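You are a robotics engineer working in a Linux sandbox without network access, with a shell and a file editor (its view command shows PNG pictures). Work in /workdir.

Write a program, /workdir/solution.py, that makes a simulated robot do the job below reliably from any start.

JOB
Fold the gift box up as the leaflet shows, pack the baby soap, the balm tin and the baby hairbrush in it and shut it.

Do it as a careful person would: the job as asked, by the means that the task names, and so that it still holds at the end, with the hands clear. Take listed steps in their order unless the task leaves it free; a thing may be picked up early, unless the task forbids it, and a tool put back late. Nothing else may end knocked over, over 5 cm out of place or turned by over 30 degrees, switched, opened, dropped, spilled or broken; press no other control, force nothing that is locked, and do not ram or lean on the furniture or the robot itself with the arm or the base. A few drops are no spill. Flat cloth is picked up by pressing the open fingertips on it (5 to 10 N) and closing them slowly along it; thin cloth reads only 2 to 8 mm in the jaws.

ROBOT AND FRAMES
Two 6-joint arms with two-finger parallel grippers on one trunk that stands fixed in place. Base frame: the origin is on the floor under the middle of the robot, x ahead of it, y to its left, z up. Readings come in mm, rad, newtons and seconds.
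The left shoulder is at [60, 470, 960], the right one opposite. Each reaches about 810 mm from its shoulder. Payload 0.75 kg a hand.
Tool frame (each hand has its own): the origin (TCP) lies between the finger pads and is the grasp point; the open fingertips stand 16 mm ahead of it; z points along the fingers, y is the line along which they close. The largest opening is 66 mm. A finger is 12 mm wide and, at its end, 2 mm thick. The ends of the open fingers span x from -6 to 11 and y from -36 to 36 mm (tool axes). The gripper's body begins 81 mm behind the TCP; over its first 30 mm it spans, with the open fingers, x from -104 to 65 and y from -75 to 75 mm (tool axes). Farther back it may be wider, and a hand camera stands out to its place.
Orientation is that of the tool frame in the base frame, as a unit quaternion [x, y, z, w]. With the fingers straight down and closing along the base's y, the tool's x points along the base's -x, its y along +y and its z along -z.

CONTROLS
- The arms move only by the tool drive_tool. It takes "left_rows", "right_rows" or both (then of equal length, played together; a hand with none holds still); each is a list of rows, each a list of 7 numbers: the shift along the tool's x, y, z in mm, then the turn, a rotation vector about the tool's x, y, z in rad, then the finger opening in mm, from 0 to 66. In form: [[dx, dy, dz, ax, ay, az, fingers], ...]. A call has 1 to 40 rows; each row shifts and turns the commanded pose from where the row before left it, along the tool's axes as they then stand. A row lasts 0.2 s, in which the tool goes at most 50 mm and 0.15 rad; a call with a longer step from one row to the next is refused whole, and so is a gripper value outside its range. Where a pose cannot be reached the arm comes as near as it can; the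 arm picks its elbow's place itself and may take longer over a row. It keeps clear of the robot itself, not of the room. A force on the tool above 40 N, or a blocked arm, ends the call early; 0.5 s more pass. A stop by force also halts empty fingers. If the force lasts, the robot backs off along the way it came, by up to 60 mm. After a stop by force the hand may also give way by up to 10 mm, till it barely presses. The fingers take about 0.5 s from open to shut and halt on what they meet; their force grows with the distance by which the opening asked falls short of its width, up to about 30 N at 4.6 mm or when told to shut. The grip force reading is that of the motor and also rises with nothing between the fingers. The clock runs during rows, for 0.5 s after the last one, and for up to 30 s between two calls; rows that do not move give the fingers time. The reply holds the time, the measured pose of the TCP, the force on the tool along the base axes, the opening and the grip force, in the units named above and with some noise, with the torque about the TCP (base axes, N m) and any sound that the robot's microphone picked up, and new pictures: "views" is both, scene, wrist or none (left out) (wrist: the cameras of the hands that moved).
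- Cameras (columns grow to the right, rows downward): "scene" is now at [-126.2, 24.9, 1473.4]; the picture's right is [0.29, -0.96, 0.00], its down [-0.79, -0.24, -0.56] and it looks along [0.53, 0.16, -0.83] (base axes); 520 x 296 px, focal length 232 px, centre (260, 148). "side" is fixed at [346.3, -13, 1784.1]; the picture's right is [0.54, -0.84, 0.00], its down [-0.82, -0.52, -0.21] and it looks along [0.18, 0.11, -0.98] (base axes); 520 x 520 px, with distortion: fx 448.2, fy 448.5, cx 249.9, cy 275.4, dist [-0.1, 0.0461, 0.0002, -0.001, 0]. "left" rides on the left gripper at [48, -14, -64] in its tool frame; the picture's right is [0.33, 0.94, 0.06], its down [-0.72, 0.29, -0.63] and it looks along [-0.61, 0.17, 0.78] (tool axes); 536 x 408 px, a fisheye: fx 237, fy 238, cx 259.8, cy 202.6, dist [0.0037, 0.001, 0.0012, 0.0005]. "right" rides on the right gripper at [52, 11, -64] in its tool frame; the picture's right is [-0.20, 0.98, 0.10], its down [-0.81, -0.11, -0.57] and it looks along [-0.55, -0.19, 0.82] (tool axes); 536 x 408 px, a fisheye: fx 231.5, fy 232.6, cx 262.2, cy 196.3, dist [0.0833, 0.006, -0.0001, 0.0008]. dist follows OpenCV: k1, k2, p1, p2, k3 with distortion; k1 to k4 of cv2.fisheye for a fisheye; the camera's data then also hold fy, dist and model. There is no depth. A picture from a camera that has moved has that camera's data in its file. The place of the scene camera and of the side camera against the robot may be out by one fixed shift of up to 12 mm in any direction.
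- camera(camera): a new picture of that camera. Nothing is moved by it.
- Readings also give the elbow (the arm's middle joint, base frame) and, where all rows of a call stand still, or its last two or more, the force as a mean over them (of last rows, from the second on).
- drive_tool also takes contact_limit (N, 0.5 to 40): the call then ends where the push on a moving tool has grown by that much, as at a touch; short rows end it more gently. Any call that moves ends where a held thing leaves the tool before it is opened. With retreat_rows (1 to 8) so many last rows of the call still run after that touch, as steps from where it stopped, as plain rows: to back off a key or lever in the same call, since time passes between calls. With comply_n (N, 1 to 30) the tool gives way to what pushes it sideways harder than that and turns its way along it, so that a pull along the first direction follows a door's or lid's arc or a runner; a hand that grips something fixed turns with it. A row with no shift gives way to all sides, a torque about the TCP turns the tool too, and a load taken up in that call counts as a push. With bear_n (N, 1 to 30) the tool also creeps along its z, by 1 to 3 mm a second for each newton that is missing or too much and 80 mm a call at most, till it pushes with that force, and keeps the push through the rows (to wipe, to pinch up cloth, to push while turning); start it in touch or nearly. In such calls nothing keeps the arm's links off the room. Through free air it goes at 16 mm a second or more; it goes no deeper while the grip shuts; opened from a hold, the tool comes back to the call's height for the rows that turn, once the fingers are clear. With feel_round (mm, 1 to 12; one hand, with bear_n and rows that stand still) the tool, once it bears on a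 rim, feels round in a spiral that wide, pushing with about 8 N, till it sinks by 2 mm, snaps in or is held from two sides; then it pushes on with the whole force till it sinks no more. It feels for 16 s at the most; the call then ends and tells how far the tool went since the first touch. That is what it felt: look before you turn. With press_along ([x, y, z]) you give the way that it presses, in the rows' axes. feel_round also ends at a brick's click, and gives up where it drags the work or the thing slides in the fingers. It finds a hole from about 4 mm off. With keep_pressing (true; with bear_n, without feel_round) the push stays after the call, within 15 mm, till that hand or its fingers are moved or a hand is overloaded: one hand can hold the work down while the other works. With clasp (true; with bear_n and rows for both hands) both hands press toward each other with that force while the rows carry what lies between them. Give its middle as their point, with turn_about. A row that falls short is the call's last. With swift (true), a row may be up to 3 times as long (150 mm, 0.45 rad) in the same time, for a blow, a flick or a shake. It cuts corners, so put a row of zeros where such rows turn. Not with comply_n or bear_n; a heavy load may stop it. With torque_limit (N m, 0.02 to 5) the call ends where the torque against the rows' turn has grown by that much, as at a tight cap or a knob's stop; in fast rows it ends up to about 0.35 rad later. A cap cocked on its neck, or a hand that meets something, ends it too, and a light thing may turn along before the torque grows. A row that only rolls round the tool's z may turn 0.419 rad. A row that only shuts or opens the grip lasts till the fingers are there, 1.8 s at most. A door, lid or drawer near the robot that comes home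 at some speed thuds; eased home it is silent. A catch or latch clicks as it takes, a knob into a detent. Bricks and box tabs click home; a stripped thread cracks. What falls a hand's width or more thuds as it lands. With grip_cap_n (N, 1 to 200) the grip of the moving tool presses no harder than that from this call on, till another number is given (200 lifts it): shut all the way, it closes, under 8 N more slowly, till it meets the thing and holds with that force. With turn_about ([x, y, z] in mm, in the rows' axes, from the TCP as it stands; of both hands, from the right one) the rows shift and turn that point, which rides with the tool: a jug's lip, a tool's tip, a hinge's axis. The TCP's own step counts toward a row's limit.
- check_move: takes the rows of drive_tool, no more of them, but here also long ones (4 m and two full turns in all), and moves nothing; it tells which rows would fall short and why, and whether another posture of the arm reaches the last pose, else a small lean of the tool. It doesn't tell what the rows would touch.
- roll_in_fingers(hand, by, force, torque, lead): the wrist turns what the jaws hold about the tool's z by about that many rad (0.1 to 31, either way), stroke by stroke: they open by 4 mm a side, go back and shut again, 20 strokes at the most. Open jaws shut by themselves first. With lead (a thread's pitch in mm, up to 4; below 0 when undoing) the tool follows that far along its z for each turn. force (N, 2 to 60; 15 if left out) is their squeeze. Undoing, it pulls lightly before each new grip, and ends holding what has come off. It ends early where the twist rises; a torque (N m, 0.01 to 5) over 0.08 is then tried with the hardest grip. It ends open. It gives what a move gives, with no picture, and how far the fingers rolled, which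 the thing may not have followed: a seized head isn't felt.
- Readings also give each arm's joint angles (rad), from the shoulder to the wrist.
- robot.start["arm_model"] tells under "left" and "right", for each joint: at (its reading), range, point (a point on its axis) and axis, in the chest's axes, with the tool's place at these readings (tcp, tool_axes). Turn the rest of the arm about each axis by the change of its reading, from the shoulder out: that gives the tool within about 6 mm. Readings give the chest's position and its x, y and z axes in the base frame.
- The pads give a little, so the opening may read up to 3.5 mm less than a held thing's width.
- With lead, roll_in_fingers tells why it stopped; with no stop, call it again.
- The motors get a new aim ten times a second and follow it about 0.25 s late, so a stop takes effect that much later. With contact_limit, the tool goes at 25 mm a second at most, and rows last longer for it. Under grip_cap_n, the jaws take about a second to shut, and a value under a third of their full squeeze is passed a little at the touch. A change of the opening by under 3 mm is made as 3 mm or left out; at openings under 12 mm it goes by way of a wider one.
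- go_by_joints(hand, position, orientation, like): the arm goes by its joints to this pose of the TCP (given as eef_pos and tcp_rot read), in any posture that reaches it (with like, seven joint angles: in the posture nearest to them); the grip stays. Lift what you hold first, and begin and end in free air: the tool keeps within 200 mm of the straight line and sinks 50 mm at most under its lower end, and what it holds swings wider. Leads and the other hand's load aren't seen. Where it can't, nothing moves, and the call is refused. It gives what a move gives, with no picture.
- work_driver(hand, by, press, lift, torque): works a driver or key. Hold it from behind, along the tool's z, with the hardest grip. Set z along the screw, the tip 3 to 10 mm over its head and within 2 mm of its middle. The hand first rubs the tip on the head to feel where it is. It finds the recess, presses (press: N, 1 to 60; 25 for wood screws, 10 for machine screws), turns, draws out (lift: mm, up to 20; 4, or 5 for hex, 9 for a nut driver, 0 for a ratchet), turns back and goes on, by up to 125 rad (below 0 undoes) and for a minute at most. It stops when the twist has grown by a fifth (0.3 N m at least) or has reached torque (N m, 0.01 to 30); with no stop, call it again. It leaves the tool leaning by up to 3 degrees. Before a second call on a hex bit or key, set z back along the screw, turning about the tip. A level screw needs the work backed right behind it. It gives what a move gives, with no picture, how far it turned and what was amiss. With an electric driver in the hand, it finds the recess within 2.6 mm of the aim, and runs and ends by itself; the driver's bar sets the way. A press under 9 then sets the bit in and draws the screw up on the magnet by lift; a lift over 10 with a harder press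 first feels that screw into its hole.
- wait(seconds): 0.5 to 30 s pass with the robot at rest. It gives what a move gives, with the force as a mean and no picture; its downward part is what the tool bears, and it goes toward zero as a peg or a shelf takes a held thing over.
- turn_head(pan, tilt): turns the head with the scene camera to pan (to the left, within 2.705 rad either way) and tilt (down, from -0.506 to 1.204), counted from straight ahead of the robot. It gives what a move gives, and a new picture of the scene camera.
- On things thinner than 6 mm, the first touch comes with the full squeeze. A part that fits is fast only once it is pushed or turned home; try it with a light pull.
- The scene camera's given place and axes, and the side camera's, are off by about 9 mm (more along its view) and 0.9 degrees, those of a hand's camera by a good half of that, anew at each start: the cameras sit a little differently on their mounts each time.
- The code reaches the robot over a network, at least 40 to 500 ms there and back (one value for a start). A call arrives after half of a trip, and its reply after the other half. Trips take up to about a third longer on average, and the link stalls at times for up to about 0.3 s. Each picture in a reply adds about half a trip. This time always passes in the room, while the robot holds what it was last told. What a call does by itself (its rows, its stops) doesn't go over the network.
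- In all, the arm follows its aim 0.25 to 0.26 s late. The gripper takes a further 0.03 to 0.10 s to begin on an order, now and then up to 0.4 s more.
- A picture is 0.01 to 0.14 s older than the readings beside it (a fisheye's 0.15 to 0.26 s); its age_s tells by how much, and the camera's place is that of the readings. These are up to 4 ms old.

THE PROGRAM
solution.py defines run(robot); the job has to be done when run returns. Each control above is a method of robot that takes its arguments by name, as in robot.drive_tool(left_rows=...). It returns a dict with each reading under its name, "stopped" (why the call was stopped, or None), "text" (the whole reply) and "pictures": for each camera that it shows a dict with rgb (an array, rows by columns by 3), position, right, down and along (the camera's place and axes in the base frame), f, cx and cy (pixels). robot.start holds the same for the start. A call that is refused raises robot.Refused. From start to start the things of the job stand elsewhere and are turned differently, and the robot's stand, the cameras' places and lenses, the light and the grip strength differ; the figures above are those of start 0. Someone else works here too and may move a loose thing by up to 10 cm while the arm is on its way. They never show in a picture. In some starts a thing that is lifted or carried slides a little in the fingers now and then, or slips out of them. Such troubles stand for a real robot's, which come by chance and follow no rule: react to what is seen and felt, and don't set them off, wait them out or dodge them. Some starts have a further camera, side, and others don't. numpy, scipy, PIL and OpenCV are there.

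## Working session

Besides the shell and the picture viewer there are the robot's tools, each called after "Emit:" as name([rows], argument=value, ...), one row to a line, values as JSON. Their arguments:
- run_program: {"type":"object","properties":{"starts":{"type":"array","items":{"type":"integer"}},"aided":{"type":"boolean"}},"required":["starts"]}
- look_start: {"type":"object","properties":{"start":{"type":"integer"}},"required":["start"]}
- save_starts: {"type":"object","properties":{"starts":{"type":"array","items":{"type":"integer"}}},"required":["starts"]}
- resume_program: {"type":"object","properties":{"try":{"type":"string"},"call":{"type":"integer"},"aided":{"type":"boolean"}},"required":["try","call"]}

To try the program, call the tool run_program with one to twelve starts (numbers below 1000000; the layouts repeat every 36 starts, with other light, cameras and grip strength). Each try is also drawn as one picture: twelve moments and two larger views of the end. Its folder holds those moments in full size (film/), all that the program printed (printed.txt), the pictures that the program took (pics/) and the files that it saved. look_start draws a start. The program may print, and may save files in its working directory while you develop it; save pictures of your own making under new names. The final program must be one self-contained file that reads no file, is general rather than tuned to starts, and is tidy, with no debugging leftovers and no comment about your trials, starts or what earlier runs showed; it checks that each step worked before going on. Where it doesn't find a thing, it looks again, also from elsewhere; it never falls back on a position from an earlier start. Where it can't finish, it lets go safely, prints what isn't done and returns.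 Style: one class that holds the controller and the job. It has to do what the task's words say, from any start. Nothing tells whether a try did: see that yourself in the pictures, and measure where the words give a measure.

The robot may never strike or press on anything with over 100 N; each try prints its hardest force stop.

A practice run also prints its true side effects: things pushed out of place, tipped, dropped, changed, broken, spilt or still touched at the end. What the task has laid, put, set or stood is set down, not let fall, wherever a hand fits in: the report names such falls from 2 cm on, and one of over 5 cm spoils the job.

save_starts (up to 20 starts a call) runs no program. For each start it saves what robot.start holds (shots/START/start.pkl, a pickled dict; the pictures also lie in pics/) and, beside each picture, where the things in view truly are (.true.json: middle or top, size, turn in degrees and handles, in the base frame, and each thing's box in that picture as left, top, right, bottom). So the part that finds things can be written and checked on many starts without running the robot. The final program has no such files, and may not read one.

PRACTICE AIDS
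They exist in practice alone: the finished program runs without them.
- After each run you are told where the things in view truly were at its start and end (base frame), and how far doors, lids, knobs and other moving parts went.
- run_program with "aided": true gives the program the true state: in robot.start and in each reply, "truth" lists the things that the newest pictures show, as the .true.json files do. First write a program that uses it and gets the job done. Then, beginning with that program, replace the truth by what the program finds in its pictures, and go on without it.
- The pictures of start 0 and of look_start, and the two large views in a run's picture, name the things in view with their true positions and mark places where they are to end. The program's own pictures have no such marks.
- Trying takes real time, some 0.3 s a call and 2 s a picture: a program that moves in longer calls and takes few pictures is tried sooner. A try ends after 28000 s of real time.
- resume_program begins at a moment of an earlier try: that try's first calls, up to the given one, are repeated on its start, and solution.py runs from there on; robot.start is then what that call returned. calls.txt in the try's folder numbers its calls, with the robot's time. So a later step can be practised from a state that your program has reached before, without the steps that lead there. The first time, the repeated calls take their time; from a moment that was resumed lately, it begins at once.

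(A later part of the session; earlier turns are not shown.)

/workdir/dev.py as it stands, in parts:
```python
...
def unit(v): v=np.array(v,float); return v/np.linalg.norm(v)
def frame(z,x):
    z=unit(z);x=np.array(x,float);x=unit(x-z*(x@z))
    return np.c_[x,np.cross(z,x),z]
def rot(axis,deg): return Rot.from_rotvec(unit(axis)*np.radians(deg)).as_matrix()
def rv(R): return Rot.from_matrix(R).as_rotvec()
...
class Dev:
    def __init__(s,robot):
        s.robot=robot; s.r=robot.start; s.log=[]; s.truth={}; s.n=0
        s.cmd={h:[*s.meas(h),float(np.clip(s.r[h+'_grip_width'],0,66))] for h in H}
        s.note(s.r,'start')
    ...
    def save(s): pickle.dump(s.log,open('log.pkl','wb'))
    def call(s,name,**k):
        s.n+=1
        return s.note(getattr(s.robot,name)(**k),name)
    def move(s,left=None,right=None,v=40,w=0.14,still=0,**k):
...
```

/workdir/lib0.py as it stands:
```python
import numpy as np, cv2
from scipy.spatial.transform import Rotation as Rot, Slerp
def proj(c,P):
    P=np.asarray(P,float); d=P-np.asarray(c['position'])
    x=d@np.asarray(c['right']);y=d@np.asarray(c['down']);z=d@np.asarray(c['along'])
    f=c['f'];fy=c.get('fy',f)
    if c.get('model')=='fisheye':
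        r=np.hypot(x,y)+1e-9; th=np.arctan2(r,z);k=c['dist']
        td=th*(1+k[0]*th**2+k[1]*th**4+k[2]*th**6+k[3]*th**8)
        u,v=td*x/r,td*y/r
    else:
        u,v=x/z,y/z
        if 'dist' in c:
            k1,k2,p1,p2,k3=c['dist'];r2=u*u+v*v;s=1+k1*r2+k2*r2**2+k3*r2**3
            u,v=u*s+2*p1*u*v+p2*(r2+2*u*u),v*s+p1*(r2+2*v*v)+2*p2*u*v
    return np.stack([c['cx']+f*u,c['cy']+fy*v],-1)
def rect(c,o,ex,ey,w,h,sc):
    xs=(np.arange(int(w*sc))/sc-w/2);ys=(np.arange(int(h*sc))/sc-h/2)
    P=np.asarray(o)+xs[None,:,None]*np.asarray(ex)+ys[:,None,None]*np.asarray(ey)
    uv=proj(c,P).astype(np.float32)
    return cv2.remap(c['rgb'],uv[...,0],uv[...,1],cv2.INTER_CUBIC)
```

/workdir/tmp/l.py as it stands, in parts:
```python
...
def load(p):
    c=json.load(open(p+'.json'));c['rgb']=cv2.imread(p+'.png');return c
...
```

View /workdir/tmp/a.png

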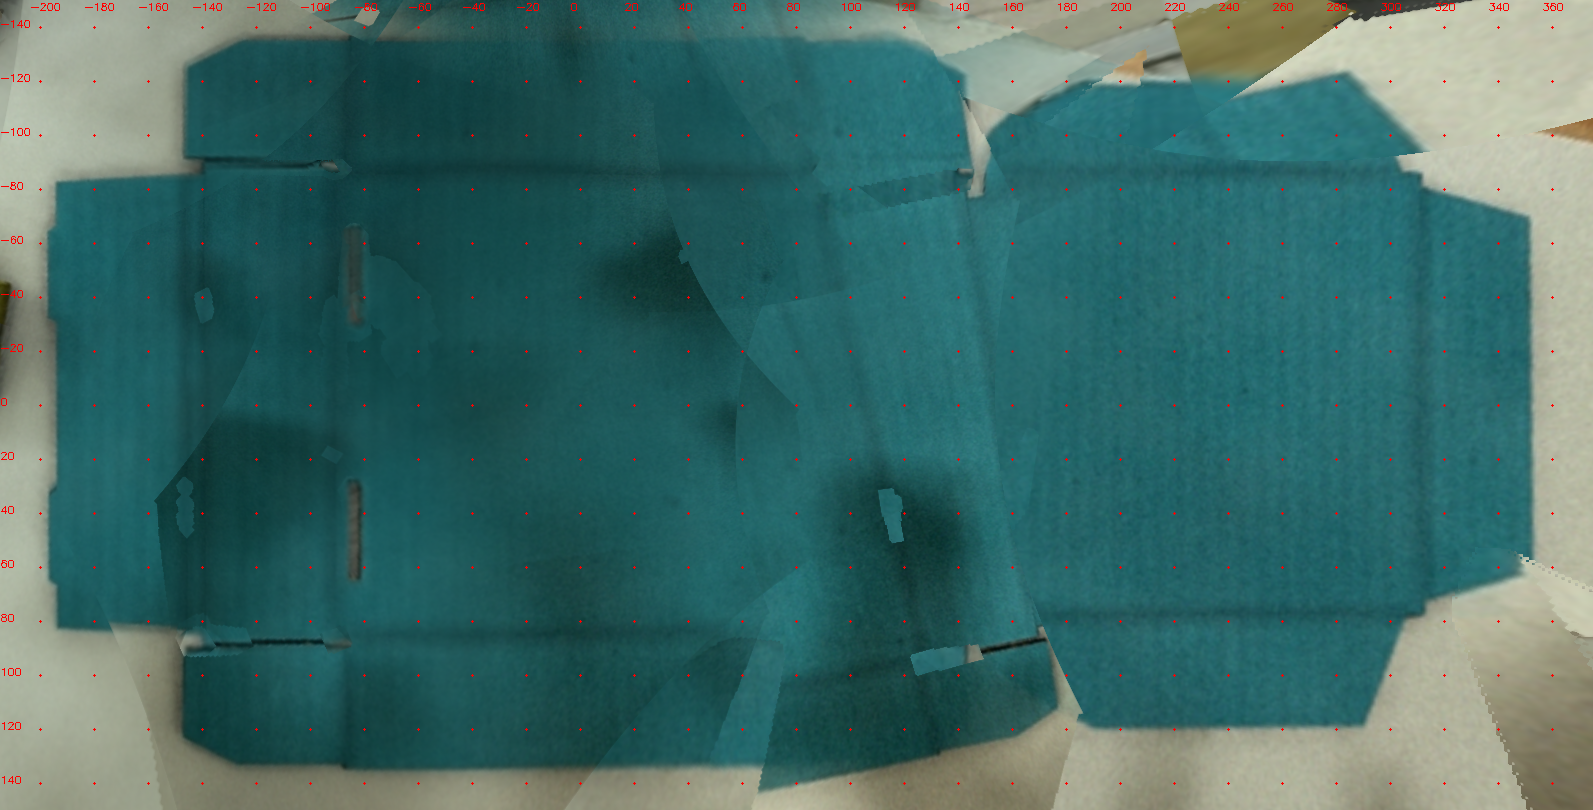

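```bash
cd /workdir; cat > kin.py <<'E'
SIGN={'left':-1.,'right':1.}
UP,FORE,HAND,BEND=np.hypot(300,59.55),300.,199.74,np.arctan2(59.55,300)
QLO=np.array([-3.054,-1.815,0.035,-3.054,-1.8326,-3.054]);QHI=np.array([3.054,1.2217,3.1067,3.054,2.199,3.054])
def rx(a): c,s=np.cos(a),np.sin(a); return np.array([[1,0,0],[0,c,-s],[0,s,c]])
def ry(a): c,s=np.cos(a),np.sin(a); return np.array([[c,0,s],[0,1,0],[-s,0,c]])
def rz(a): c,s=np.cos(a),np.sin(a); return np.array([[c,-s,0],[s,c,0],[0,0,1]])
def joints(r,h): return np.delete(np.array(r[h+'_joint angles'],float),2)
def fk(h,q,full=False):
    g=SIGN[h];sh=np.array([60,-470*g,960.])
    A=rz(g*q[0]);el=sh+A@ry(q[1]+BEND)[:,2]*UP
    B=A@ry(q[1]+q[2]);wr=el+B[:,2]*FORE
    C=B@rz(g*q[3]);R=C@ry(q[4])@rz(g*q[5]);p=wr+R[:,2]*HAND
    if full: return p,R,np.array([sh,sh,el,wr,wr,wr]),np.array([g*A[:,2],A[:,1],A[:,1],g*B[:,2],C[:,1],g*R[:,2]])
    return p,R
def ik(h,p,R,near=None):
    g=SIGN[h];d=p-R[:,2]*HAND-[60,-470*g,960.];l=np.linalg.norm(d)
    if l>=UP+FORE: return None
    a=np.arctan2(d[1],d[0]);e=np.arccos(d[2]/l)
    up=e-np.arccos((UP**2+l*l-FORE**2)/(2*UP*l));fo=e+np.arccos((FORE**2+l*l-UP**2)/(2*FORE*l))
    M=(rz(a)@ry(fo)).T@R;best=None
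    for s in (1,-1):
        q=np.array([g*a,up-BEND,fo-up+BEND,g*np.arctan2(s*M[1,2],s*M[0,2]),s*np.arccos(np.clip(M[2,2],-1,1)),g*np.arctan2(s*M[2,1],-s*M[2,0])])
        if near is None: return q
        if best is None or np.abs(q-near).sum()<np.abs(best-near).sum(): best=q
    return best
E
cat > tmp/k.py <<'E'
import sys;sys.path.insert(0,'.')
from lib0 import *
import pickle
exec(open('dev.py').read());exec(open('kin.py').read())
np.set_printoptions(precision=3)
L=pickle.load(open('runs/005_start26/log.pkl','rb'))
E=[]
for e in L+[{'last':pickle.load(open(f'shots/{s}/start.pkl','rb'))} for s in range(36)]:
  for h in H:
    r=e['last'];q=joints(r,h);p,R=fk(h,q)
    E.append(np.r_[p-r[h+'_eef_pos'],np.degrees(rv(R.T@Rot.from_quat(r[h+'_tcp_rot']).as_matrix())),abs(ik(h,p,R,q)-q).max()])
print(abs(np.array(E)).max(0),np.std(E,0))
np.set_printoptions(precision=2)
for s in range(0,36,3):
    d=pickle.load(open(f'shots/{s}/start.pkl','rb'))
    o=[]
    for h in H:
        c=d['pictures'][h];R=Rot.from_quat(d[h+'_tcp_rot']).as_matrix()
        o+=[(R.T@(c['position']-d[h+'_eef_pos'])).round(),R.T@c['along'],R.T@c['right'],c['f'],c['rgb'].shape[:2],c['model']]
    print(s,*o,d['pictures']['scene']['position'].round(),d['pictures']['scene']['f'])
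E
python3 tmp/k.py
```

```text
[0.692 0.652 0.908 0.216 0.187 0.172 0.   ] [0.255 0.274 0.296 0.073 0.06  0.062 0.   ]
0 [ 48. -15. -65.] [-0.61  0.17  0.78] [0.33 0.94 0.06] 237.0 (408, 536) fisheye [ 53.  11. -64.] [-0.55 -0.19  0.81] [-0.2   0.97  0.1 ] 231.5 (408, 536) fisheye [-126.   25. 1473.] 232.4
3 [ 48. -18. -69.] [-0.64  0.15  0.75] [ 0.23  0.97 -0.  ] 237.1 (408, 536) fisheye [ 49.  18. -65.] [-0.51 -0.19  0.84] [-0.23  0.97  0.08] 258.9 (408, 536) fisheye [-139.  -44. 1470.] 196.4
6 [ 48. -16. -68.] [-0.61  0.13  0.78] [ 0.18  0.98 -0.02] 246.3 (408, 536) fisheye [ 52.   8. -67.] [-0.52 -0.19  0.83] [-0.34  0.94  0.01] 239.5 (408, 536) fisheye [-124.  -14. 1473.] 209.7
9 [ 46.  -9. -64.] [-0.6   0.11  0.8 ] [0.27 0.96 0.08] 239.5 (408, 536) fisheye [ 45.   9. -63.] [-0.55 -0.19  0.81] [-0.23  0.97  0.07] 236.9 (408, 536) fisheye [-131.  -17. 1467.] 194.8
12 [ 47. -10. -68.] [-0.64  0.16  0.75] [ 0.19  0.98 -0.05] 250.0 (408, 536) fisheye [ 52.  14. -66.] [-0.57 -0.19  0.8 ] [-0.2   0.97  0.09] 241.0 (408, 536) fisheye [-123.   34. 1481.] 179.5
15 [ 50. -17. -66.] [-0.59  0.15  0.79] [0.29 0.95 0.04] 252.4 (408, 536) fisheye [ 42.  15. -64.] [-0.61 -0.16  0.77] [-0.19  0.98  0.05] 254.0 (408, 536) fisheye [-110.    7. 1489.] 210.6
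18 [ 42. -17. -64.] [-0.6   0.22  0.77] [ 0.26  0.96 -0.07] 240.9 (408, 536) fisheye [ 52.  18. -67.] [-0.63 -0.17  0.76] [-0.25  0.97  0.01] 241.8 (408, 536) fisheye [-131.   31. 1471.] 226.2
21 [ 49. -14. -65.] [-0.57  0.21  0.8 ] [ 0.34  0.94 -0.01] 252.1 (408, 536) fisheye [ 57.  11. -66.] [-0.53 -0.09  0.84] [-0.24  0.97 -0.05] 235.5 (408, 536) fisheye [-129.   -8. 1468.] 223.7
24 [ 47. -18. -69.] [-0.55  0.15  0.82] [0.27 0.96 0.  ] 238.7 (408, 536) fisheye [ 55.  11. -65.] [-0.61 -0.16  0.78] [-0.26  0.96 -0.01] 251.3 (408, 536) fisheye [-125.   38. 1480.] 241.6
27 [ 50. -14. -69.] [-0.6   0.09  0.79] [0.28 0.96 0.1 ] 231.7 (408, 536) fisheye [ 50.  15. -65.] [-0.63 -0.1   0.77] [-0.25  0.97 -0.08] 250.1 (408, 536) fisheye [-125.  -17. 1472.] 237.9
30 [ 55. -16. -69.] [-0.57  0.16  0.8 ] [0.3  0.95 0.03] 256.3 (408, 536) fisheye [ 48.  16. -64.] [-0.5  -0.19  0.85] [-0.3   0.95  0.04] 244.4 (408, 536) fisheye [-106.    2. 1494.] 187.2
33 [ 46. -18. -65.] [-0.55  0.19  0.81] [ 0.33  0.95 -0.  ] 248.9 (408, 536) fisheye [ 50.  17. -69.] [-0.54 -0.09  0.84] [-0.27  0.96 -0.07] 261.1 (408, 536) fisheye [-116.  -24. 1484.] 212.2
```

```bash
cd /workdir; cat > e2.py <<'E'
HP=np.array([[0,36,16],[0,-36,16],[20,75,-81],[20,-75,-81],[-20,75,-81],[-20,-75,-81],[-104,22,-75],[-104,-22,-75],[65,20,-60],[65,-20,-60],[0,0,-200]],float)
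def okpath(h,p0,R0,q,p1,R1,zt):
    a=rv(R0.T@R1)
    for t in np.linspace(0,1,30):
        p=p0+(p1-p0)*t;R=R0@Rot.from_rotvec(a*t).as_matrix()
        n=ik(h,p,R,q)
        if n is None or (n<QLO+.08).any() or (n>QHI-.08).any() or n[2]<0.45 or abs(n-q).max()>0.2 or abs(n[4])<0.25: return None
        W=HP@R.T+p
        if W[:,2].min()<zt+55 or W[:,0].max()>620 or (W[:,0]<220).any(): return None
        q=n
    return q
def run(robot):
    d=Dev(robot);rng=np.random.default_rng(1)
    try:
        D=frame(-Z,-X);b=np.array(d.truth['gift box']['centre'])
        d.move(left=([280,520,1050],D),right=([280,-520,1050],D))
        d.call('camera',camera='scene');d.call('camera',camera='side')
        for pan,tilt in ((0,0.9),(0.4,0.8),(-0.3,1.0),(0.2,1.15)): d.call('turn_head',pan=pan,tilt=tilt)
        for h,sg in (('left',1),('right',-1)):
            d.move(**{h:([350,sg*200,950],D,66)})
            q=joints(d.r,h)
            for i in range(22):
                while True:
                    p=b+[rng.uniform(-130,130),rng.uniform(-180,150) if sg<0 else rng.uniform(-100,300),rng.uniform(70,220)]
                    R=rot(Z,rng.uniform(-180,180))@rot(Y,rng.uniform(0,65))@rot(Z,rng.uniform(-180,180))@D
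                    cp=p+R@[50,0,-65];look=R@unit([-0.3,0,1])
                    if look@unit(b+[0,30,0]-cp)<0.85: continue
                    n=okpath(h,*d.cmd[h][:2],q,p,R,b[2])
                    if n is not None and (i<21 or okpath(h,p,R,n,np.array([350,sg*200,950]),D,b[2]) is not None): break
                q=n
                d.move(**{h:(p,R,[66,0,30][i%3])},still=2,views='wrist')
            d.move(**{h:[([350,sg*200,950],D,66),([280,sg*520,1050],D,66)]})
    finally: d.save()
E
cat dev.py kin.py e2.py > solution.py
```

```text
(no output)
```

Emit:
run_program(starts=[26,32,6], aided=true)

```text
start 26: the program ran to its end; ended at 188 s after 55 calls; force stops 0; side effects: none; picture: runs/006_start26/film.png
truly, at the start (base frame, mm): gift box middle [392.0, 60.0, 737.0], turned 5.0 degrees; baby soap middle [384.0, -190.0, 747.0], turned -95.0 degrees; gift box inside top [392.0, 62.0, 739.0], turned 5.0 degrees; balm tin middle [253.0, -188.0, 747.0], turned -15.0 degrees; baby hairbrush middle [520.0, -233.0, 746.0], turned 85.0 degrees; gift box left side middle [281.0, 51.0, 737.0], turned to 0.0 degrees (shut 90.0, open 0.0); gift box front wall middle [402.0, -56.0, 737.0], turned to -0.0 degrees (shut 90.0, open 0.0); gift box left front ear middle [291.0, -66.0, 737.0], turned to -0.0 degrees (shut 90.0, open 0.0); gift box back wall middle [383.0, 176.0, 737.0], turned to -0.0 degrees (shut 90.0, open 0.0); gift box left back ear middle [272.0, 167.0, 737.0], turned to 0.0 degrees (shut 90.0, open 0.0); gift box wall top middle [404.0, -83.0, 737.0], turned to -0.0 degrees (shut 90.0, open 0.0); gift box right side middle [503.0, 69.0, 737.0], turned to 0.0 degrees (shut 90.0, open 0.0); gift box inner wall middle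 [406.0, -111.0, 737.0], turned to 0.0 degrees (shut 90.0, open 0.0); gift box right front ear middle [513.0, -48.0, 737.0], turned to -0.0 degrees (shut 90.0, open 0.0); gift box right back ear middle [493.0, 185.0, 737.0], turned to 0.0 degrees (shut 90.0, open 0.0); gift box lid middle [374.0, 287.0, 737.0], turned to 0.0 degrees (shut 90.0, open 0.0)
truly, at the end (base frame, mm): gift box middle [392.0, 60.0, 737.0], turned 5.0 degrees; baby soap middle [384.0, -190.0, 747.0], turned -95.0 degrees; gift box inside top [392.0, 62.0, 739.0], turned 5.0 degrees; balm tin middle [253.0, -188.0, 747.0], turned -15.0 degrees; baby hairbrush middle [520.0, -233.0, 746.0], turned 85.0 degrees; gift box lid flap middle [365.0, 393.0, 737.0], turned to 0.0 degrees (shut 90.0, open 0.0); gift box left lid wing middle [273.0, 282.0, 737.0], turned to 0.0 degrees (shut 90.0, open 0.0); gift box lid middle [374.0, 287.0, 737.0], turned to 0.0 degrees (shut 90.0, open 0.0); gift box right lid wing middle [474.0, 298.0, 737.0], turned to 0.0 degrees (shut 90.0, open 0.0)
truly, parts that move: gift box left side turns from 90 (shut) to 0 (open) degrees: 0 at the start, 0 to 0 on the way, 0 at the end; gift box front wall turns from 90 (shut) to 0 (open) degrees: -0 at the start, -0 to -0 on the way, -0 at the end; gift box left front ear turns from 90 (shut) to 0 (open) degrees: -0 at the start, -0 to -0 on the way, -0 at the end; gift box back wall turns from 90 (shut) to 0 (open) degrees: -0 at the start, -0 to -0 on the way, -0 at the end; gift box left back ear turns from 90 (shut) to 0 (open) degrees: 0 at the start, 0 to 0 on the way, 0 at the end; gift box wall top turns from 90 (shut) to 0 (open) degrees: -0 at the start, -0 to -0 on the way, -0 at the end; gift box right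 side turns from 90 (shut) to 0 (open) degrees: 0 at the start, 0 to 0 on the way, 0 at the end; gift box inner wall turns from 90 (shut) to 0 (open) degrees: 0 at the start, 0 to 0 on the way, 0 at the end

start 32: the program ran to its end; ended at 199 s after 55 calls; force stops 0; side effects: none; picture: runs/006_start32/film.png
truly, at the start (base frame, mm): gift box middle [457.0, 95.0, 740.0], turned 14.0 degrees; baby soap middle [346.0, -157.0, 750.0], turned 79.0 degrees; gift box inside top [457.0, 97.0, 741.0], turned 14.0 degrees; balm tin middle [319.0, -75.0, 748.0], turned 162.0 degrees; baby hairbrush middle [639.0, -236.0, 748.0], turned 158.0 degrees; gift box left side middle [349.0, 68.0, 740.0], turned to 0.0 degrees (shut 90.0, open 0.0); gift box left back ear middle [322.0, 181.0, 740.0], turned to 0.0 degrees (shut 90.0, open 0.0); gift box left front ear middle [378.0, -46.0, 740.0], turned to -0.0 degrees (shut 90.0, open 0.0); gift box inner wall middle [498.0, -72.0, 740.0], turned to 0.0 degrees (shut 90.0, open 0.0); gift box back wall middle [429.0, 208.0, 740.0], turned to -0.0 degrees (shut 90.0, open 0.0); gift box front wall middle [485.0, -18.0, 740.0], turned to -0.0 degrees (shut 90.0, open 0.0); gift box wall top middle [492.0, -45.0, 740.0], turned to -0.0 degrees (shut 90.0, open 0.0); gift box right side middle [565.0, 122.0, 740.0], turned to 0.0 degrees (shut 90.0, open 0.0); gift box left lid wing middle [304.0, 294.0, 740.0], turned to 0.0 degrees (shut 90.0, open 0.0); gift box lid middle [402.0, 315.0, 740.0], turned to 0.0 degrees (shut 90.0, open 0.0); gift box right back ear middle [537.0, 234.0, 740.0], turned to 0.0 degrees (shut 90.0, open 0.0)
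truly, at the end (base frame, mm): gift box middle [457.0, 95.0, 740.0], turned 14.0 degrees; baby soap middle [346.0, -157.0, 750.0], turned 79.0 degrees; gift box inside top [457.0, 97.0, 741.0], turned 14.0 degrees; balm tin middle [319.0, -75.0, 748.0], turned 162.0 degrees; baby hairbrush middle [639.0, -236.0, 748.0], turned 158.0 degrees; gift box lid flap middle [377.0, 419.0, 740.0], turned to 0.0 degrees (shut 90.0, open 0.0); gift box left lid wing middle [304.0, 294.0, 740.0], turned to 0.0 degrees (shut 90.0, open 0.0); gift box lid middle [402.0, 315.0, 740.0], turned to 0.0 degrees (shut 90.0, open 0.0); gift box right lid wing middle [500.0, 343.0, 740.0], turned to 0.0 degrees (shut 90.0, open 0.0)
truly, parts that move: gift box left side turns from 90 (shut) to 0 (open) degrees: 0 at the start, 0 to 0 on the way, 0 at the end; gift box left back ear turns from 90 (shut) to 0 (open) degrees: 0 at the start, 0 to 0 on the way, 0 at the end; gift box left front ear turns from 90 (shut) to 0 (open) degrees: -0 at the start, -0 to -0 on the way, -0 at the end; gift box inner wall turns from 90 (shut) to 0 (open) degrees: 0 at the start, 0 to 0 on the way, 0 at the end; gift box back wall turns from 90 (shut) to 0 (open) degrees: -0 at the start, -0 to -0 on the way, -0 at the end; gift box front wall turns from 90 (shut) to 0 (open) degrees: -0 at the start, -0 to -0 on the way, -0 at the end; gift box wall top turns from 90 (shut) to 0 (open) degrees: -0 at the start, -0 to -0 on the way, -0 at the end; gift box right side turns from 90 (shut) to 0 (open) degrees: 0 at the start, 0 to 0 on the way, 0 at the end

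start 6: the program ran to its end; ended at 189 s after 55 calls; force stops 0; side effects: none; picture: runs/006_start6/film.png
truly, at the start (base frame, mm): gift box middle [440.0, 76.0, 746.0], turned -24.0 degrees; baby soap middle [308.0, -125.0, 756.0], turned 122.0 degrees; gift box inside top [441.0, 77.0, 747.0], turned -24.0 degrees; balm tin middle [457.0, -188.0, 755.0], turned 37.0 degrees; baby hairbrush middle [615.0, -53.0, 754.0], turned -53.0 degrees; gift box left side middle [339.0, 122.0, 746.0], turned to 0.0 degrees (shut 90.0, open 0.0); gift box left back ear middle [386.0, 227.0, 746.0], turned to 0.0 degrees (shut 90.0, open 0.0); gift box left front ear middle [290.0, 15.0, 746.0], turned to -0.0 degrees (shut 90.0, open 0.0); gift box inner wall middle [369.0, -80.0, 746.0], turned to 0.0 degrees (shut 90.0, open 0.0); gift box wall top middle [380.0, -55.0, 746.0], turned to -0.0 degrees (shut 90.0, open 0.0); gift box back wall middle [488.0, 182.0, 746.0], turned to -0.0 degrees (shut 90.0, open 0.0); gift box front wall middle [392.0, -30.0, 746.0], turned to -0.0 degrees (shut 90.0, open 0.0); gift box right front ear middle [493.0, -77.0, 746.0], turned to -0.0 degrees (shut 90.0, open 0.0); gift box left lid wing middle [443.0, 328.0, 746.0], turned to 0.0 degrees (shut 90.0, open 0.0); gift box right side middle [541.0, 30.0, 746.0], turned to 0.0 degrees (shut 90.0, open 0.0); gift box lid middle [533.0, 283.0, 746.0], turned to 0.0 degrees (shut 90.0, open 0.0)
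truly, at the end (base frame, mm): gift box middle [440.0, 76.0, 746.0], turned -24.0 degrees; baby soap middle [308.0, -125.0, 756.0], turned 122.0 degrees; gift box inside top [441.0, 77.0, 747.0], turned -24.0 degrees; balm tin middle [457.0, -188.0, 755.0], turned 37.0 degrees; baby hairbrush middle [615.0, -53.0, 754.0], turned -53.0 degrees; gift box left lid wing middle [443.0, 328.0, 746.0], turned to 0.0 degrees (shut 90.0, open 0.0); gift box left back ear middle [386.0, 227.0, 746.0], turned to 0.0 degrees (shut 90.0, open 0.0); gift box lid flap middle [577.0, 380.0, 746.0], turned to 0.0 degrees (shut 90.0, open 0.0)
truly, parts that move: gift box left side turns from 90 (shut) to 0 (open) degrees: 0 at the start, 0 to 0 on the way, 0 at the end; gift box left back ear turns from 90 (shut) to 0 (open) degrees: 0 at the start, 0 to 0 on the way, 0 at the end; gift box left front ear turns from 90 (shut) to 0 (open) degrees: -0 at the start, -0 to -0 on the way, -0 at the end; gift box inner wall turns from 90 (shut) to 0 (open) degrees: 0 at the start, 0 to 0 on the way, 0 at the end; gift box wall top turns from 90 (shut) to 0 (open) degrees: -0 at the start, -0 to -0 on the way, -0 at the end; gift box back wall turns from 90 (shut) to 0 (open) degrees: -0 at the start, -0 to -0 on the way, -0 at the end; gift box front wall turns from 90 (shut) to 0 (open) degrees: -0 at the start, -0 to -0 on the way, -0 at the end; gift box right front ear turns from 90 (shut) to 0 (open) degrees: -0 at the start, -0 to -0 on the way, -0 at the end
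```

```bash
cd /workdir
cat > vis.py <<'E'
from scipy.spatial import cKDTree
from scipy.ndimage import map_coordinates
from scipy.optimize import least_squares
CARD=3.0
def sym(h): return h+[(-x,y) for x,y in h[::-1]]
def mirror(p): return [(-x,y) for x,y in p[::-1]]
SIDE=[(86.5,-88.2),(135.5,-88.2),(135.5,88.2),(86.5,88.2)]
FEAR=[(90.5,-147),(123,-147),(133.3,-127.5),(133.3,-88.2),(90.5,-88.2)]
BEAR=[(90.5,88.2),(133.3,88.2),(133.3,123.5),(123,143),(90.5,143)]
WING=[(82,148),(97,151),(111,165),(120,189),(120,290),(82,305)]
# name: parent, hinge point, hinge axis, outline
PANELS={
 'base':(None,None,None,sym([(86.5,-91.6),(86.5,91.5)])),
 'sideR':('base',(86.5,0),(0,-1),SIDE),'sideL':('base',(-86.5,0),(0,1),mirror(SIDE)),
 'fearR':('sideR',(0,-88.2),(-1,0),FEAR),'fearL':('sideL',(0,-88.2),(-1,0),mirror(FEAR)),
 'bearR':('sideR',(0,88.2),(1,0),BEAR),'bearL':('sideL',(0,88.2),(1,0),mirror(BEAR)),
 'front':('base',(0,-91.6),(-1,0),sym([(87.5,-140.7),(87.5,-91.6)])),
 'top':('front',(0,-140.7),(-1,0),sym([(84,-147.5),(84,-140.7)])),
 'inner':('top',(0,-147.5),(-1,0),sym([(31,-194),(33,-197),(64,-197),(66,-194),(83,-194),(83,-147.5)])),
 'back':('base',(0,91.5),(1,0),sym([(87.5,91.5),(87.5,140.5)])),
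 'lid':('back',(0,140.5),(1,0),sym([(82,140.5),(82,313.8)])),
 'wingR':('lid',(82,0),(0,-1),WING),'wingL':('lid',(-82,0),(0,1),mirror(WING)),
 'flap':('lid',(0,313.8),(1,0),sym([(77,313.8),(66,353)])),
}
def to_pixels(c,d):
    x,y,z=d[...,0],d[...,1],d[...,2]
    if c.get('model')=='fisheye':
        r=np.hypot(x,y)+1e-9;t=np.arctan2(r,z);k=c['dist'];t2=t*t
        s=t*(1+t2*(k[0]+t2*(k[1]+t2*(k[2]+t2*k[3]))))/r
        u,v=x*s,y*s
    else:
        z=np.maximum(z,1e-3);u,v=x/z,y/z
        if 'dist' in c:
            k1,k2,p1,p2,k3=c['dist'];r2=u*u+v*v;s=1+k1*r2+k2*r2**2+k3*r2**3
            u,v=u*s+2*p1*u*v+p2*(r2+2*u*u),v*s+p1*(r2+2*v*v)+2*p2*u*v
    return np.stack([c['cx']+c['f']*u,c['cy']+c.get('fy',c['f'])*v],-1)
def to_rays(c,px):
    m=(np.asarray(px,float)-[c['cx'],c['cy']])/[c['f'],c.get('fy',c['f'])]
    if c.get('model')=='fisheye':
        r=np.linalg.norm(m,axis=-1)+1e-9;t=r.copy();k=c['dist']
        for _ in range(12):
            t2=t*t;t=0.5*t+0.5*r/(1+t2*(k[0]+t2*(k[1]+t2*(k[2]+t2*k[3]))))
        return np.concatenate([m*(np.sin(t)/r)[...,None],np.cos(t)[...,None]],-1)
    d=np.concatenate([m,np.ones_like(m[...,:1])],-1)
    if 'dist' in c:
        for _ in range(8): d[...,:2]+=(px-to_pixels(c,d))/c['f']
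    return d/np.linalg.norm(d,axis=-1,keepdims=True)
def card_edges(c,step=3):
    im=cv2.GaussianBlur(c['rgb'].astype(np.float32),(0,0),0.7)
    r,g=im[...,0],im[...,1]
    m=cv2.morphologyEx(((g-r)/(g+r+20)>0.17).astype(np.uint8),cv2.MORPH_OPEN,np.ones((3,3)))
    P=[];N=[]
    for k in cv2.findContours(m,cv2.RETR_LIST,cv2.CHAIN_APPROX_NONE)[0]:
        k=k[:,0].astype(float)
        if len(k)<30: continue
        t=np.roll(k,-3,0)-np.roll(k,3,0);t/=np.linalg.norm(t,axis=1)[:,None]+1e-9
        P.append(k[::step]);N.append(np.c_[-t[:,1],t[:,0]][::step])
    if not P: return np.zeros((0,2)),np.zeros((0,2)),m
    P=np.vstack(P);N=np.vstack(N);t=np.arange(-4,5.01,.5)
    S=P[:,None]+t[:,None]*N[:,None]
    a=map_coordinates(r,[S[...,1],S[...,0]],order=1)
    d=np.maximum(a[:,2:]-a[:,:-2],0);w=np.maximum(d-0.6*d.max(1,keepdims=True),0)+1e-9
    off=(w*t[1:-1]).sum(1)/w.sum(1)
    out=a[:,-4:].min(1);ins=a[:,:3].mean(1)
    ok=(out>55)&(out>1.5*ins+15)&(ins>0.01)&(abs(off)<3)
    return (P+off[:,None]*N)[ok],N[ok],m
def panel_frames(pose,ang):
    F={'base':(rz(pose[3]),np.array(pose[:3],float))}
    for n,(par,hp,ax,_) in PANELS.items():
        if par:
            R,p=F[par];a=np.radians(ang.get(n,0.));A=rx(a*ax[0]) if ax[0] else ry(a*ax[1]);h=np.array([*hp,0.])
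            F[n]=(R@A,p+R@(h-A@h))
    return F
NAMES=list(PANELS)
def _edges():
    E=[];S=[]
    for i,n in enumerate(NAMES):
        o=np.array(PANELS[n][3],float)
        for j,z in enumerate((-CARD/2,CARD/2)):
            for a,b in zip(o,np.roll(o,-1,0)):
                k=int(np.ceil(np.linalg.norm(b-a)/3))
                S+=[(len(E),t,2*i+j) for t in np.arange(k)/k]
                E.append((i,*a,z,*b,z))
    return np.array(E),np.array(S)
EDGES,SAMPLES=_edges()
def edge_ends(pose,ang):
    F=panel_frames(pose,ang);i=EDGES[:,0].astype(int)
    R=np.array([F[n][0] for n in NAMES])[i];p=np.array([F[n][1] for n in NAMES])[i]
    return np.einsum('nij,nj->ni',R,EDGES[:,1:4])+p,np.einsum('nij,nj->ni',R,EDGES[:,4:7])+p
def silhouette(c,cp,cR,A,B):
    e=SAMPLES[:,0].astype(int);D=(B-A)[e];P=A[e]+SAMPLES[:,1:2]*D
    d=(P-cp)@cR;u=to_pixels(c,d).clip(-3000,3000)
    h,w=c['rgb'].shape[:2];m=np.zeros((h*2,w*2),np.uint8)
    cut=np.flatnonzero(np.diff(SAMPLES[:,2]))+1
    loops=np.split(np.round((u*2+.5)*16).astype(np.int32),cut)
    for a,b in zip(loops[::2],loops[1::2]):
        for l in (a,b,(a+b)//2): cv2.fillPoly(m,[l],1,shift=4)
    D=D/np.linalg.norm(D,axis=1)[:,None]
    u=to_pixels(c,d+1.5*D@cR);t=to_pixels(c,d+2*D@cR)-u;n=np.c_[-t[:,1],t[:,0]]/(np.linalg.norm(t,axis=1)[:,None]+1e-9)
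    ok=(d[:,2]>0.1*np.linalg.norm(d,axis=1))&(u[:,0]>3)&(u[:,0]<w-4)&(u[:,1]>3)&(u[:,1]<h-4)
    u,n,e=u[ok],n[ok],e[ok]
    at=lambda s:m[tuple(np.round((u+s*n)*2+.5).astype(int).T[::-1])]>0
    a,b=at(1.0)|at(3),at(-1.0)|at(-3)
    n=np.where(a[:,None],-n,n);ok=a!=b
    return u[ok],n[ok],e[ok],m
def match(c,cp,cR,A,B,gate):
    u,n,e,_=silhouette(c,cp,cR,A,B)
    if len(u)==0 or len(c['px'])==0: return np.zeros(0,int),np.zeros(0,int)
    k=gate*1.5
    d,i=cKDTree(np.c_[u,k*n]).query(np.c_[c['px'],k*c['nr']])
    ok=np.flatnonzero(d<gate)
    return ok,e[i[ok]]
def edge_residual(c,cp,cR,A,B,m):
    n=np.cross(A[m[1]]-cp,B[m[1]]-cp);n/=np.linalg.norm(n,axis=1)[:,None]
    return c['f']*((n@cR)*c['rays'][m[0]]).sum(1)
def prepare(c):
    c=dict(c);c['px'],c['nr'],c['mask']=card_edges(c);c['rays']=to_rays(c,c['px'])
    c['R']=Rot.from_matrix(np.c_[c['right'],c['down'],c['along']]).as_matrix();c['p']=np.array(c['position'],float)
    return c
def expm(v): return Rot.from_rotvec(v).as_matrix()
E
cat > tmp/ba.py <<'E'
import sys,pickle
for f in('dev','kin','vis'): exec(open(f+'.py').read())
def truepose(L):
    T={}
    for e in L:
        for t in e['r'].get('truth') or []: T[t['name']]=t
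    M={'':(0,0),' left side':(-111,0),' right side':(111,0),' front wall':(0,-116.3),' inner wall':(0,-171.7),' wall top':(0,-144.2),' back wall':(0,116.1),' lid':(0,227.2),' lid flap':(0,333.5),' left lid wing':(-101,230.4),' right lid wing':(101,230.4),' left front ear':(-111,-117.7),' right front ear':(111,-117.7),' left back ear':(-111,115.6),' right back ear':(111,115.6)}
    K=[k for k in M if 'gift box'+k in T];a=np.array([M[k] for k in K]);b=np.array([T['gift box'+k]['centre'][:2] for k in K])
    x=least_squares(lambda x:(a@rz(x[2])[:2,:2].T+x[:2]-b).ravel(),[0,0,0]).x
    return np.array([x[0],x[1],(T['gift box']['centre'][2]+sum(T['gift box']['foot_top_z']))/3,x[2]])
def load(run):
    L=pickle.load(open(f'runs/{run}/log.pkl','rb'));V={h:[] for h in H}
    for e in L:
        for h in H:
            if h in e['r'].get('pictures',{}):
                c=prepare(e['r']['pictures'][h]);r=e['last'];c['q']=joints(r,h)
                c['tp']=np.array(r[h+'_eef_pos']);c['tR']=Rot.from_quat(r[h+'_tcp_rot']).as_matrix();c['g']=r[h+'_grip_width']
                c['qc']=ik(h,e['cmd'][h][0],e['cmd'][h][1],c['q'])
                V[h].append(c)
    for h in H:
        mR=Rot.from_matrix([c['tR'].T@c['R'] for c in V[h]]).mean().as_matrix();mp=np.mean([c['tR'].T@(c['p']-c['tp']) for c in V[h]],0)
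        for c in V[h]:
            c['mR'],c['mp']=mR,mp;c['q']=ik(h,c['tp'],c['R']@mR.T,c['q'])
    return L,V
if __name__=='__main__':
  out={}
  for run in sys.argv[1:]:
    L,V=load(run);pose=truepose(L);A,B=edge_ends(pose,{})
    for h in H:
        def cam(c,x):
            p,R=fk(h,c['q']+np.radians(x[:6]));return p+R@(c['mp']+x[6:9]),R@expm(np.radians(x[9:12]))@c['mR']
        x=np.zeros(12);sig=np.r_[[3]*6,[3]*3,[.4]*3]
        for gate in (80,60,40,25,15,10,6):
            M=[match(c,*cam(c,x),A,B,gate) for c in V[h]]
            r=least_squares(lambda x:np.concatenate([edge_residual(c,*cam(c,x),A,B,m) for c,m in zip(V[h],M)]+[x/sig]),x,loss='cauchy',f_scale=gate/6);x=r.x
        print(run,h,x,len(r.fun),np.median(abs(r.fun)).round(2))
        for c in V[h]:
            p,R=cam(c,x);y=np.zeros(6)
            for gate in (12,8,5):
                m=match(c,p+y[:3],expm(np.radians(y[3:]))@R,A,B,gate)
                r=least_squares(lambda y:np.r_[edge_residual(c,p+y[:3],expm(np.radians(y[3:]))@R,A,B,m),y[:3]/10,y[3:]/3],y,loss='cauchy',f_scale=.7);y=r.x
            c['fp'],c['fR'],c['m'],c['J']=p+y[:3],expm(np.radians(y[3:]))@R,m,r.jac;c['y']=y;c['res']=np.median(abs(r.fun))
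        print('   free',np.std([c['y'] for c in V[h]],0),np.mean([c['res'] for c in V[h]]).round(2))
    out[run]=(pose,V)
  pickle.dump(out,open('tmp/ba.pkl','wb'))
E
time python3 tmp/ba.py 006_start26 006_start32 006_start6
```

```text
006_start26 left [  2.6   0.3   0.6  -3.9  -4.2  -7.1 -13.1   1.    9.2   0.1  -0.2   0. ] 3395 0.97
   free [4.8 2.8 1.8 0.4 0.8 0.3] 0.22
006_start26 right [-0.6  0.4 -0.7  0.3  2.1 -0.8  2.9 -1.3 -5.3  0.   0.5  0. ] 4748 0.41
   free [1.2 2.1 0.9 0.2 0.2 0.1] 0.19
006_start32 left [ 0.4  0.4 -0.7 -1.7  1.1 -1.2 -1.4  0.8 10.3 -0.1 -0.   0. ] 4416 0.59
   free [2.9 1.3 2.2 0.3 0.6 0.2] 0.24
006_start32 right [-1.6  0.9 -1.2  3.   3.7 -1.1 -8.1 -1.3 -6.2  0.4  0.1 -0. ] 4035 0.67
   free [1.3 1.7 1.4 0.3 0.3 0.2] 0.19
006_start6 left [ 0.5 -0.1  0.3 -0.7 -1.3 -3.5  0.9 -3.7  5.8 -0.4 -1.   0. ] 4446 0.48
   free [1.9 2.1 1.2 0.4 0.4 0.2] 0.2
006_start6 right [-0.1  0.1 -0.5  0.4  1.   1.6  3.2 -3.7 -0.8 -0.3 -0.   0. ] 4461 0.34
   free [1.4 1.6 0.8 0.2 0.3 0.1] 0.19
real	0m10.977s
user	0m17.101s
sys	0m0.660s
```

```bash
cd /workdir; cat > tmp/ba2.py <<'E'
import sys,pickle
for f in('dev','kin','vis'): exec(open(f+'.py').read())
out=pickle.load(open('tmp/ba.pkl','rb'))
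def grav(h,q):
    p,R,P,Ax=fk(h,q,True)
    ms=[(0.8,P[1]+(P[2]-P[1])*0.7,1),(0.73,(P[2]+P[3])/2,2),(0.75,p+R@[-20,0,-115],5)]
    return np.array([sum(Ax[j]@np.cross((c-P[j])/1000,[0,0,-9.8*m]) for m,c,k in ms if j<=k) for j in range(6)])
G={'off':(6,3),'mp':(3,4),'mr':(3,.4),'base':(3,10),'tilt':(2,1),'sag':(6,.5),'lash':(6,.5),'len':(3,3),'gain':(6,2),'sin':(12,1),'sin2':(12,1)}
def fit(h,V,use):
    def un(x):
        d={k:np.zeros(n) for k,(n,s) in G.items()};i=0
        for k in use: d[k]=x[i:i+G[k][0]];i+=G[k][0]
        return d
    sig=np.concatenate([[G[k][1]]*G[k][0] for k in use])
    def err(x):
        d=un(x);E=[]
        for c in V:
            q=c['q']
            dq=d['off']+d['sag']*c['tau']+d['lash']*np.sign(c['qc']-q)+d['gain']*(q-V[0]['q'])+d['sin'][:6]*np.sin(q)+d['sin'][6:]*np.cos(q)+d['sin2'][:6]*np.sin(2*q)+d['sin2'][6:]*np.cos(2*q)
            p,R,P,Ax=fk(h,q+np.radians(dq),True)
            p=p+d['len'][0]*unit(P[2]-P[1])+d['len'][1]*unit(P[3]-P[2])+d['len'][2]*Ax[1]
            T=expm(np.radians([*d['tilt'],0]));p=P[0]+T@(p-P[0])+d['base'];R=T@R
            E.append(np.r_[p+R@(c['mp']+d['mp'])-c['fp'],np.degrees(rv(R@expm(np.radians(d['mr']))@c['mR']@c['fR'].T))])
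        return np.array(E)
    W=np.array([c['W'] for c in V])
    r=least_squares(lambda x:np.r_[np.einsum('nij,nj->ni',W,err(x)).ravel(),x/sig],np.zeros(len(sig)))
    return r.cost,un(r.x),err(r.x)
for run,(pose,VV) in out.items():
  for h in H:
    V=[c for c in VV[h] if len(c['m'][0])>60]
    for c in V:
        c['tau']=grav(h,c['q']);C=np.linalg.inv(c['J'].T@c['J'])*1+np.diag([.3]*3+[.05]*3)**2;c['W']=np.linalg.cholesky(np.linalg.inv(C)).T
    b=['off','mp','mr']+sys.argv[1:]
    c,d,e=fit(h,V,b);print(run,h,len(V),round(c),e.std(0),{k:d[k] for k in b})
    print('     ',{k:round(fit(h,V,b+[k])[0]) for k in G if k not in b})
E
export OMP_NUM_THREADS=1; python3 tmp/ba2.py | sed 's/array//g' | grep '^  '; python3 tmp/ba2.py base | sed 's/array//g'
```

```text
      {'base': 236, 'tilt': 1235, 'sag': 969, 'lash': 1140, 'len': 710, 'gain': 978, 'sin': 934, 'sin2': 926}
      {'base': 54, 'tilt': 147, 'sag': 153, 'lash': 160, 'len': 126, 'gain': 135, 'sin': 116, 'sin2': 115}
      {'base': 216, 'tilt': 221, 'sag': 255, 'lash': 312, 'len': 267, 'gain': 227, 'sin': 218, 'sin2': 227}
      {'base': 102, 'tilt': 426, 'sag': 358, 'lash': 404, 'len': 207, 'gain': 322, 'sin': 276, 'sin2': 289}
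      {'base': 227, 'tilt': 219, 'sag': 217, 'lash': 251, 'len': 156, 'gain': 192, 'sin': 188, 'sin2': 197}
      {'base': 68, 'tilt': 81, 'sag': 89, 'lash': 91, 'len': 74, 'gain': 91, 'sin': 87, 'sin2': 85}
006_start26 left 23 236 [2.9 1.3 1.5 0.3 0.5 0.2] {'off': ([ 1.1,  0.5, -0.3, -4.1, -4. , -8.1]), 'mp': ([-12.8,   3.9,  12.1]), 'mr': ([ 0.3, -0.2,  0.1]), 'base': ([-15.7,  -4.2,   0. ])}
      {'tilt': 227, 'sag': 201, 'lash': 227, 'len': 161, 'gain': 175, 'sin': 168, 'sin2': 175}
006_start26 right 23 54 [1.3 1.4 0.9 0.2 0.2 0.1] {'off': ([-0.2,  0.5, -0.3,  0.4,  2.1, -0.7]), 'mp': ([ 3.9, -1.2, -4.9]), 'mr': ([0. , 0.3, 0. ]), 'base': ([ 5.4, -0. ,  2.9])}
      {'tilt': 53, 'sag': 52, 'lash': 51, 'len': 50, 'gain': 49, 'sin': 47, 'sin2': 47}
006_start32 left 23 216 [2.6 1.  2.1 0.2 0.6 0.2] {'off': ([ 0.4,  0.1, -0.2, -1.7,  1.1, -1.3]), 'mp': ([-0.4,  0.5,  9.6]), 'mr': ([-0.2, -0.2,  0. ]), 'base': ([ 2.6, -2.4, -1.7])}
      {'tilt': 155, 'sag': 191, 'lash': 205, 'len': 185, 'gain': 192, 'sin': 187, 'sin2': 186}
006_start32 right 23 102 [1.2 1.2 1.1 0.2 0.3 0.1] {'off': ([-0.8,  0.4, -0.2,  3.3,  3.7, -0.6]), 'mp': ([-7.1, -1.5, -5.7]), 'mr': ([ 0.3, -0.1, -0. ]), 'base': ([12.8, -2.9,  2.3])}
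      {'tilt': 100, 'sag': 93, 'lash': 91, 'len': 99, 'gain': 90, 'sin': 85, 'sin2': 85}
006_start6 left 23 227 [2.  1.8 1.2 0.3 0.4 0.2] {'off': ([ 0.5, -0.3,  0.3, -0.8, -1.4, -3.4]), 'mp': ([ 0.4, -2.6,  7.6]), 'mr': ([-0.2, -0.9,  0.1]), 'base': ([-2.1,  0.5,  0.5])}
      {'tilt': 196, 'sag': 211, 'lash': 219, 'len': 155, 'gain': 181, 'sin': 178, 'sin2': 180}
006_start6 right 23 68 [1.4 1.4 0.8 0.2 0.3 0.1] {'off': ([ 0. , -0.1, -0.2,  0.5,  1. ,  1.7]), 'mp': ([ 3.6, -3.6, -1.2]), 'mr': ([-0.3, -0.1,  0.1]), 'base': ([ 3.4, -0. ,  0.4])}
      {'tilt': 56, 'sag': 66, 'lash': 64, 'len': 67, 'gain': 67, 'sin': 66, 'sin2': 63}
```

```bash
cd /workdir; cat > tmp/ba3.py <<'E'
import sys,pickle
for f in('dev','kin','vis'): exec(open(f+'.py').read())
out=pickle.load(open('tmp/ba.pkl','rb'))
sc=5.4;im=np.full((int(150*sc),int(590*sc),3),255,np.uint8)
T=lambda x,y:(int((y+215)*sc),int((abs(x))*sc))
for a in range(-200,380,10):
    cv2.line(im,T(0,a),T(150,a),(225,225,225))
    if a%20==0: cv2.putText(im,str(a),T(148,a-2),0,0.35,(0,0,0))
for b in range(0,150,10):
    cv2.line(im,T(b,-215),T(b,380),(225,225,225));cv2.putText(im,str(b),T(b,-215),0,0.35,(0,0,0));cv2.putText(im,str(b),T(b,82),0,0.35,(0,0,0))
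for n in NAMES: cv2.polylines(im,[np.array([T(*p) for p in PANELS[n][3]])],True,(0,200,0))
for run,(pose,VV) in out.items():
  for h in H:
    for c in VV[h]:
        Rb=rz(pose[3]);cp=Rb.T@(c['fp']-pose[:3]);R=Rb.T@c['fR']
        def hit(px,z):
            d=to_rays(c,px)@R.T;return cp+d*((z-cp[2])/np.minimum(d[:,2],-1e-3))[:,None]
        a=hit(c['px'],0);n=hit(c['px']+c['nr'],0)-a
        far=((a-cp)[:,:2]*n[:,:2]).sum(1)>0
        P=hit(c['px'],np.where(far,1.5,-1.5));ok=np.linalg.norm(n,axis=1)<1.5
        for p in P[ok]:
            u=T(*p[:2])
            if 0<=u[0]<im.shape[1] and u[1]<im.shape[0]: im[u[1],u[0]]=(255,0,0) if p[0]>0 else (0,0,255)
w=im.shape[1]//2
cv2.imwrite('tmp/a.png',np.vstack([im[120:,:w],im[270:,w:2*w]]))
E
python3 tmp/ba3.py
```

```text
(no output)
```

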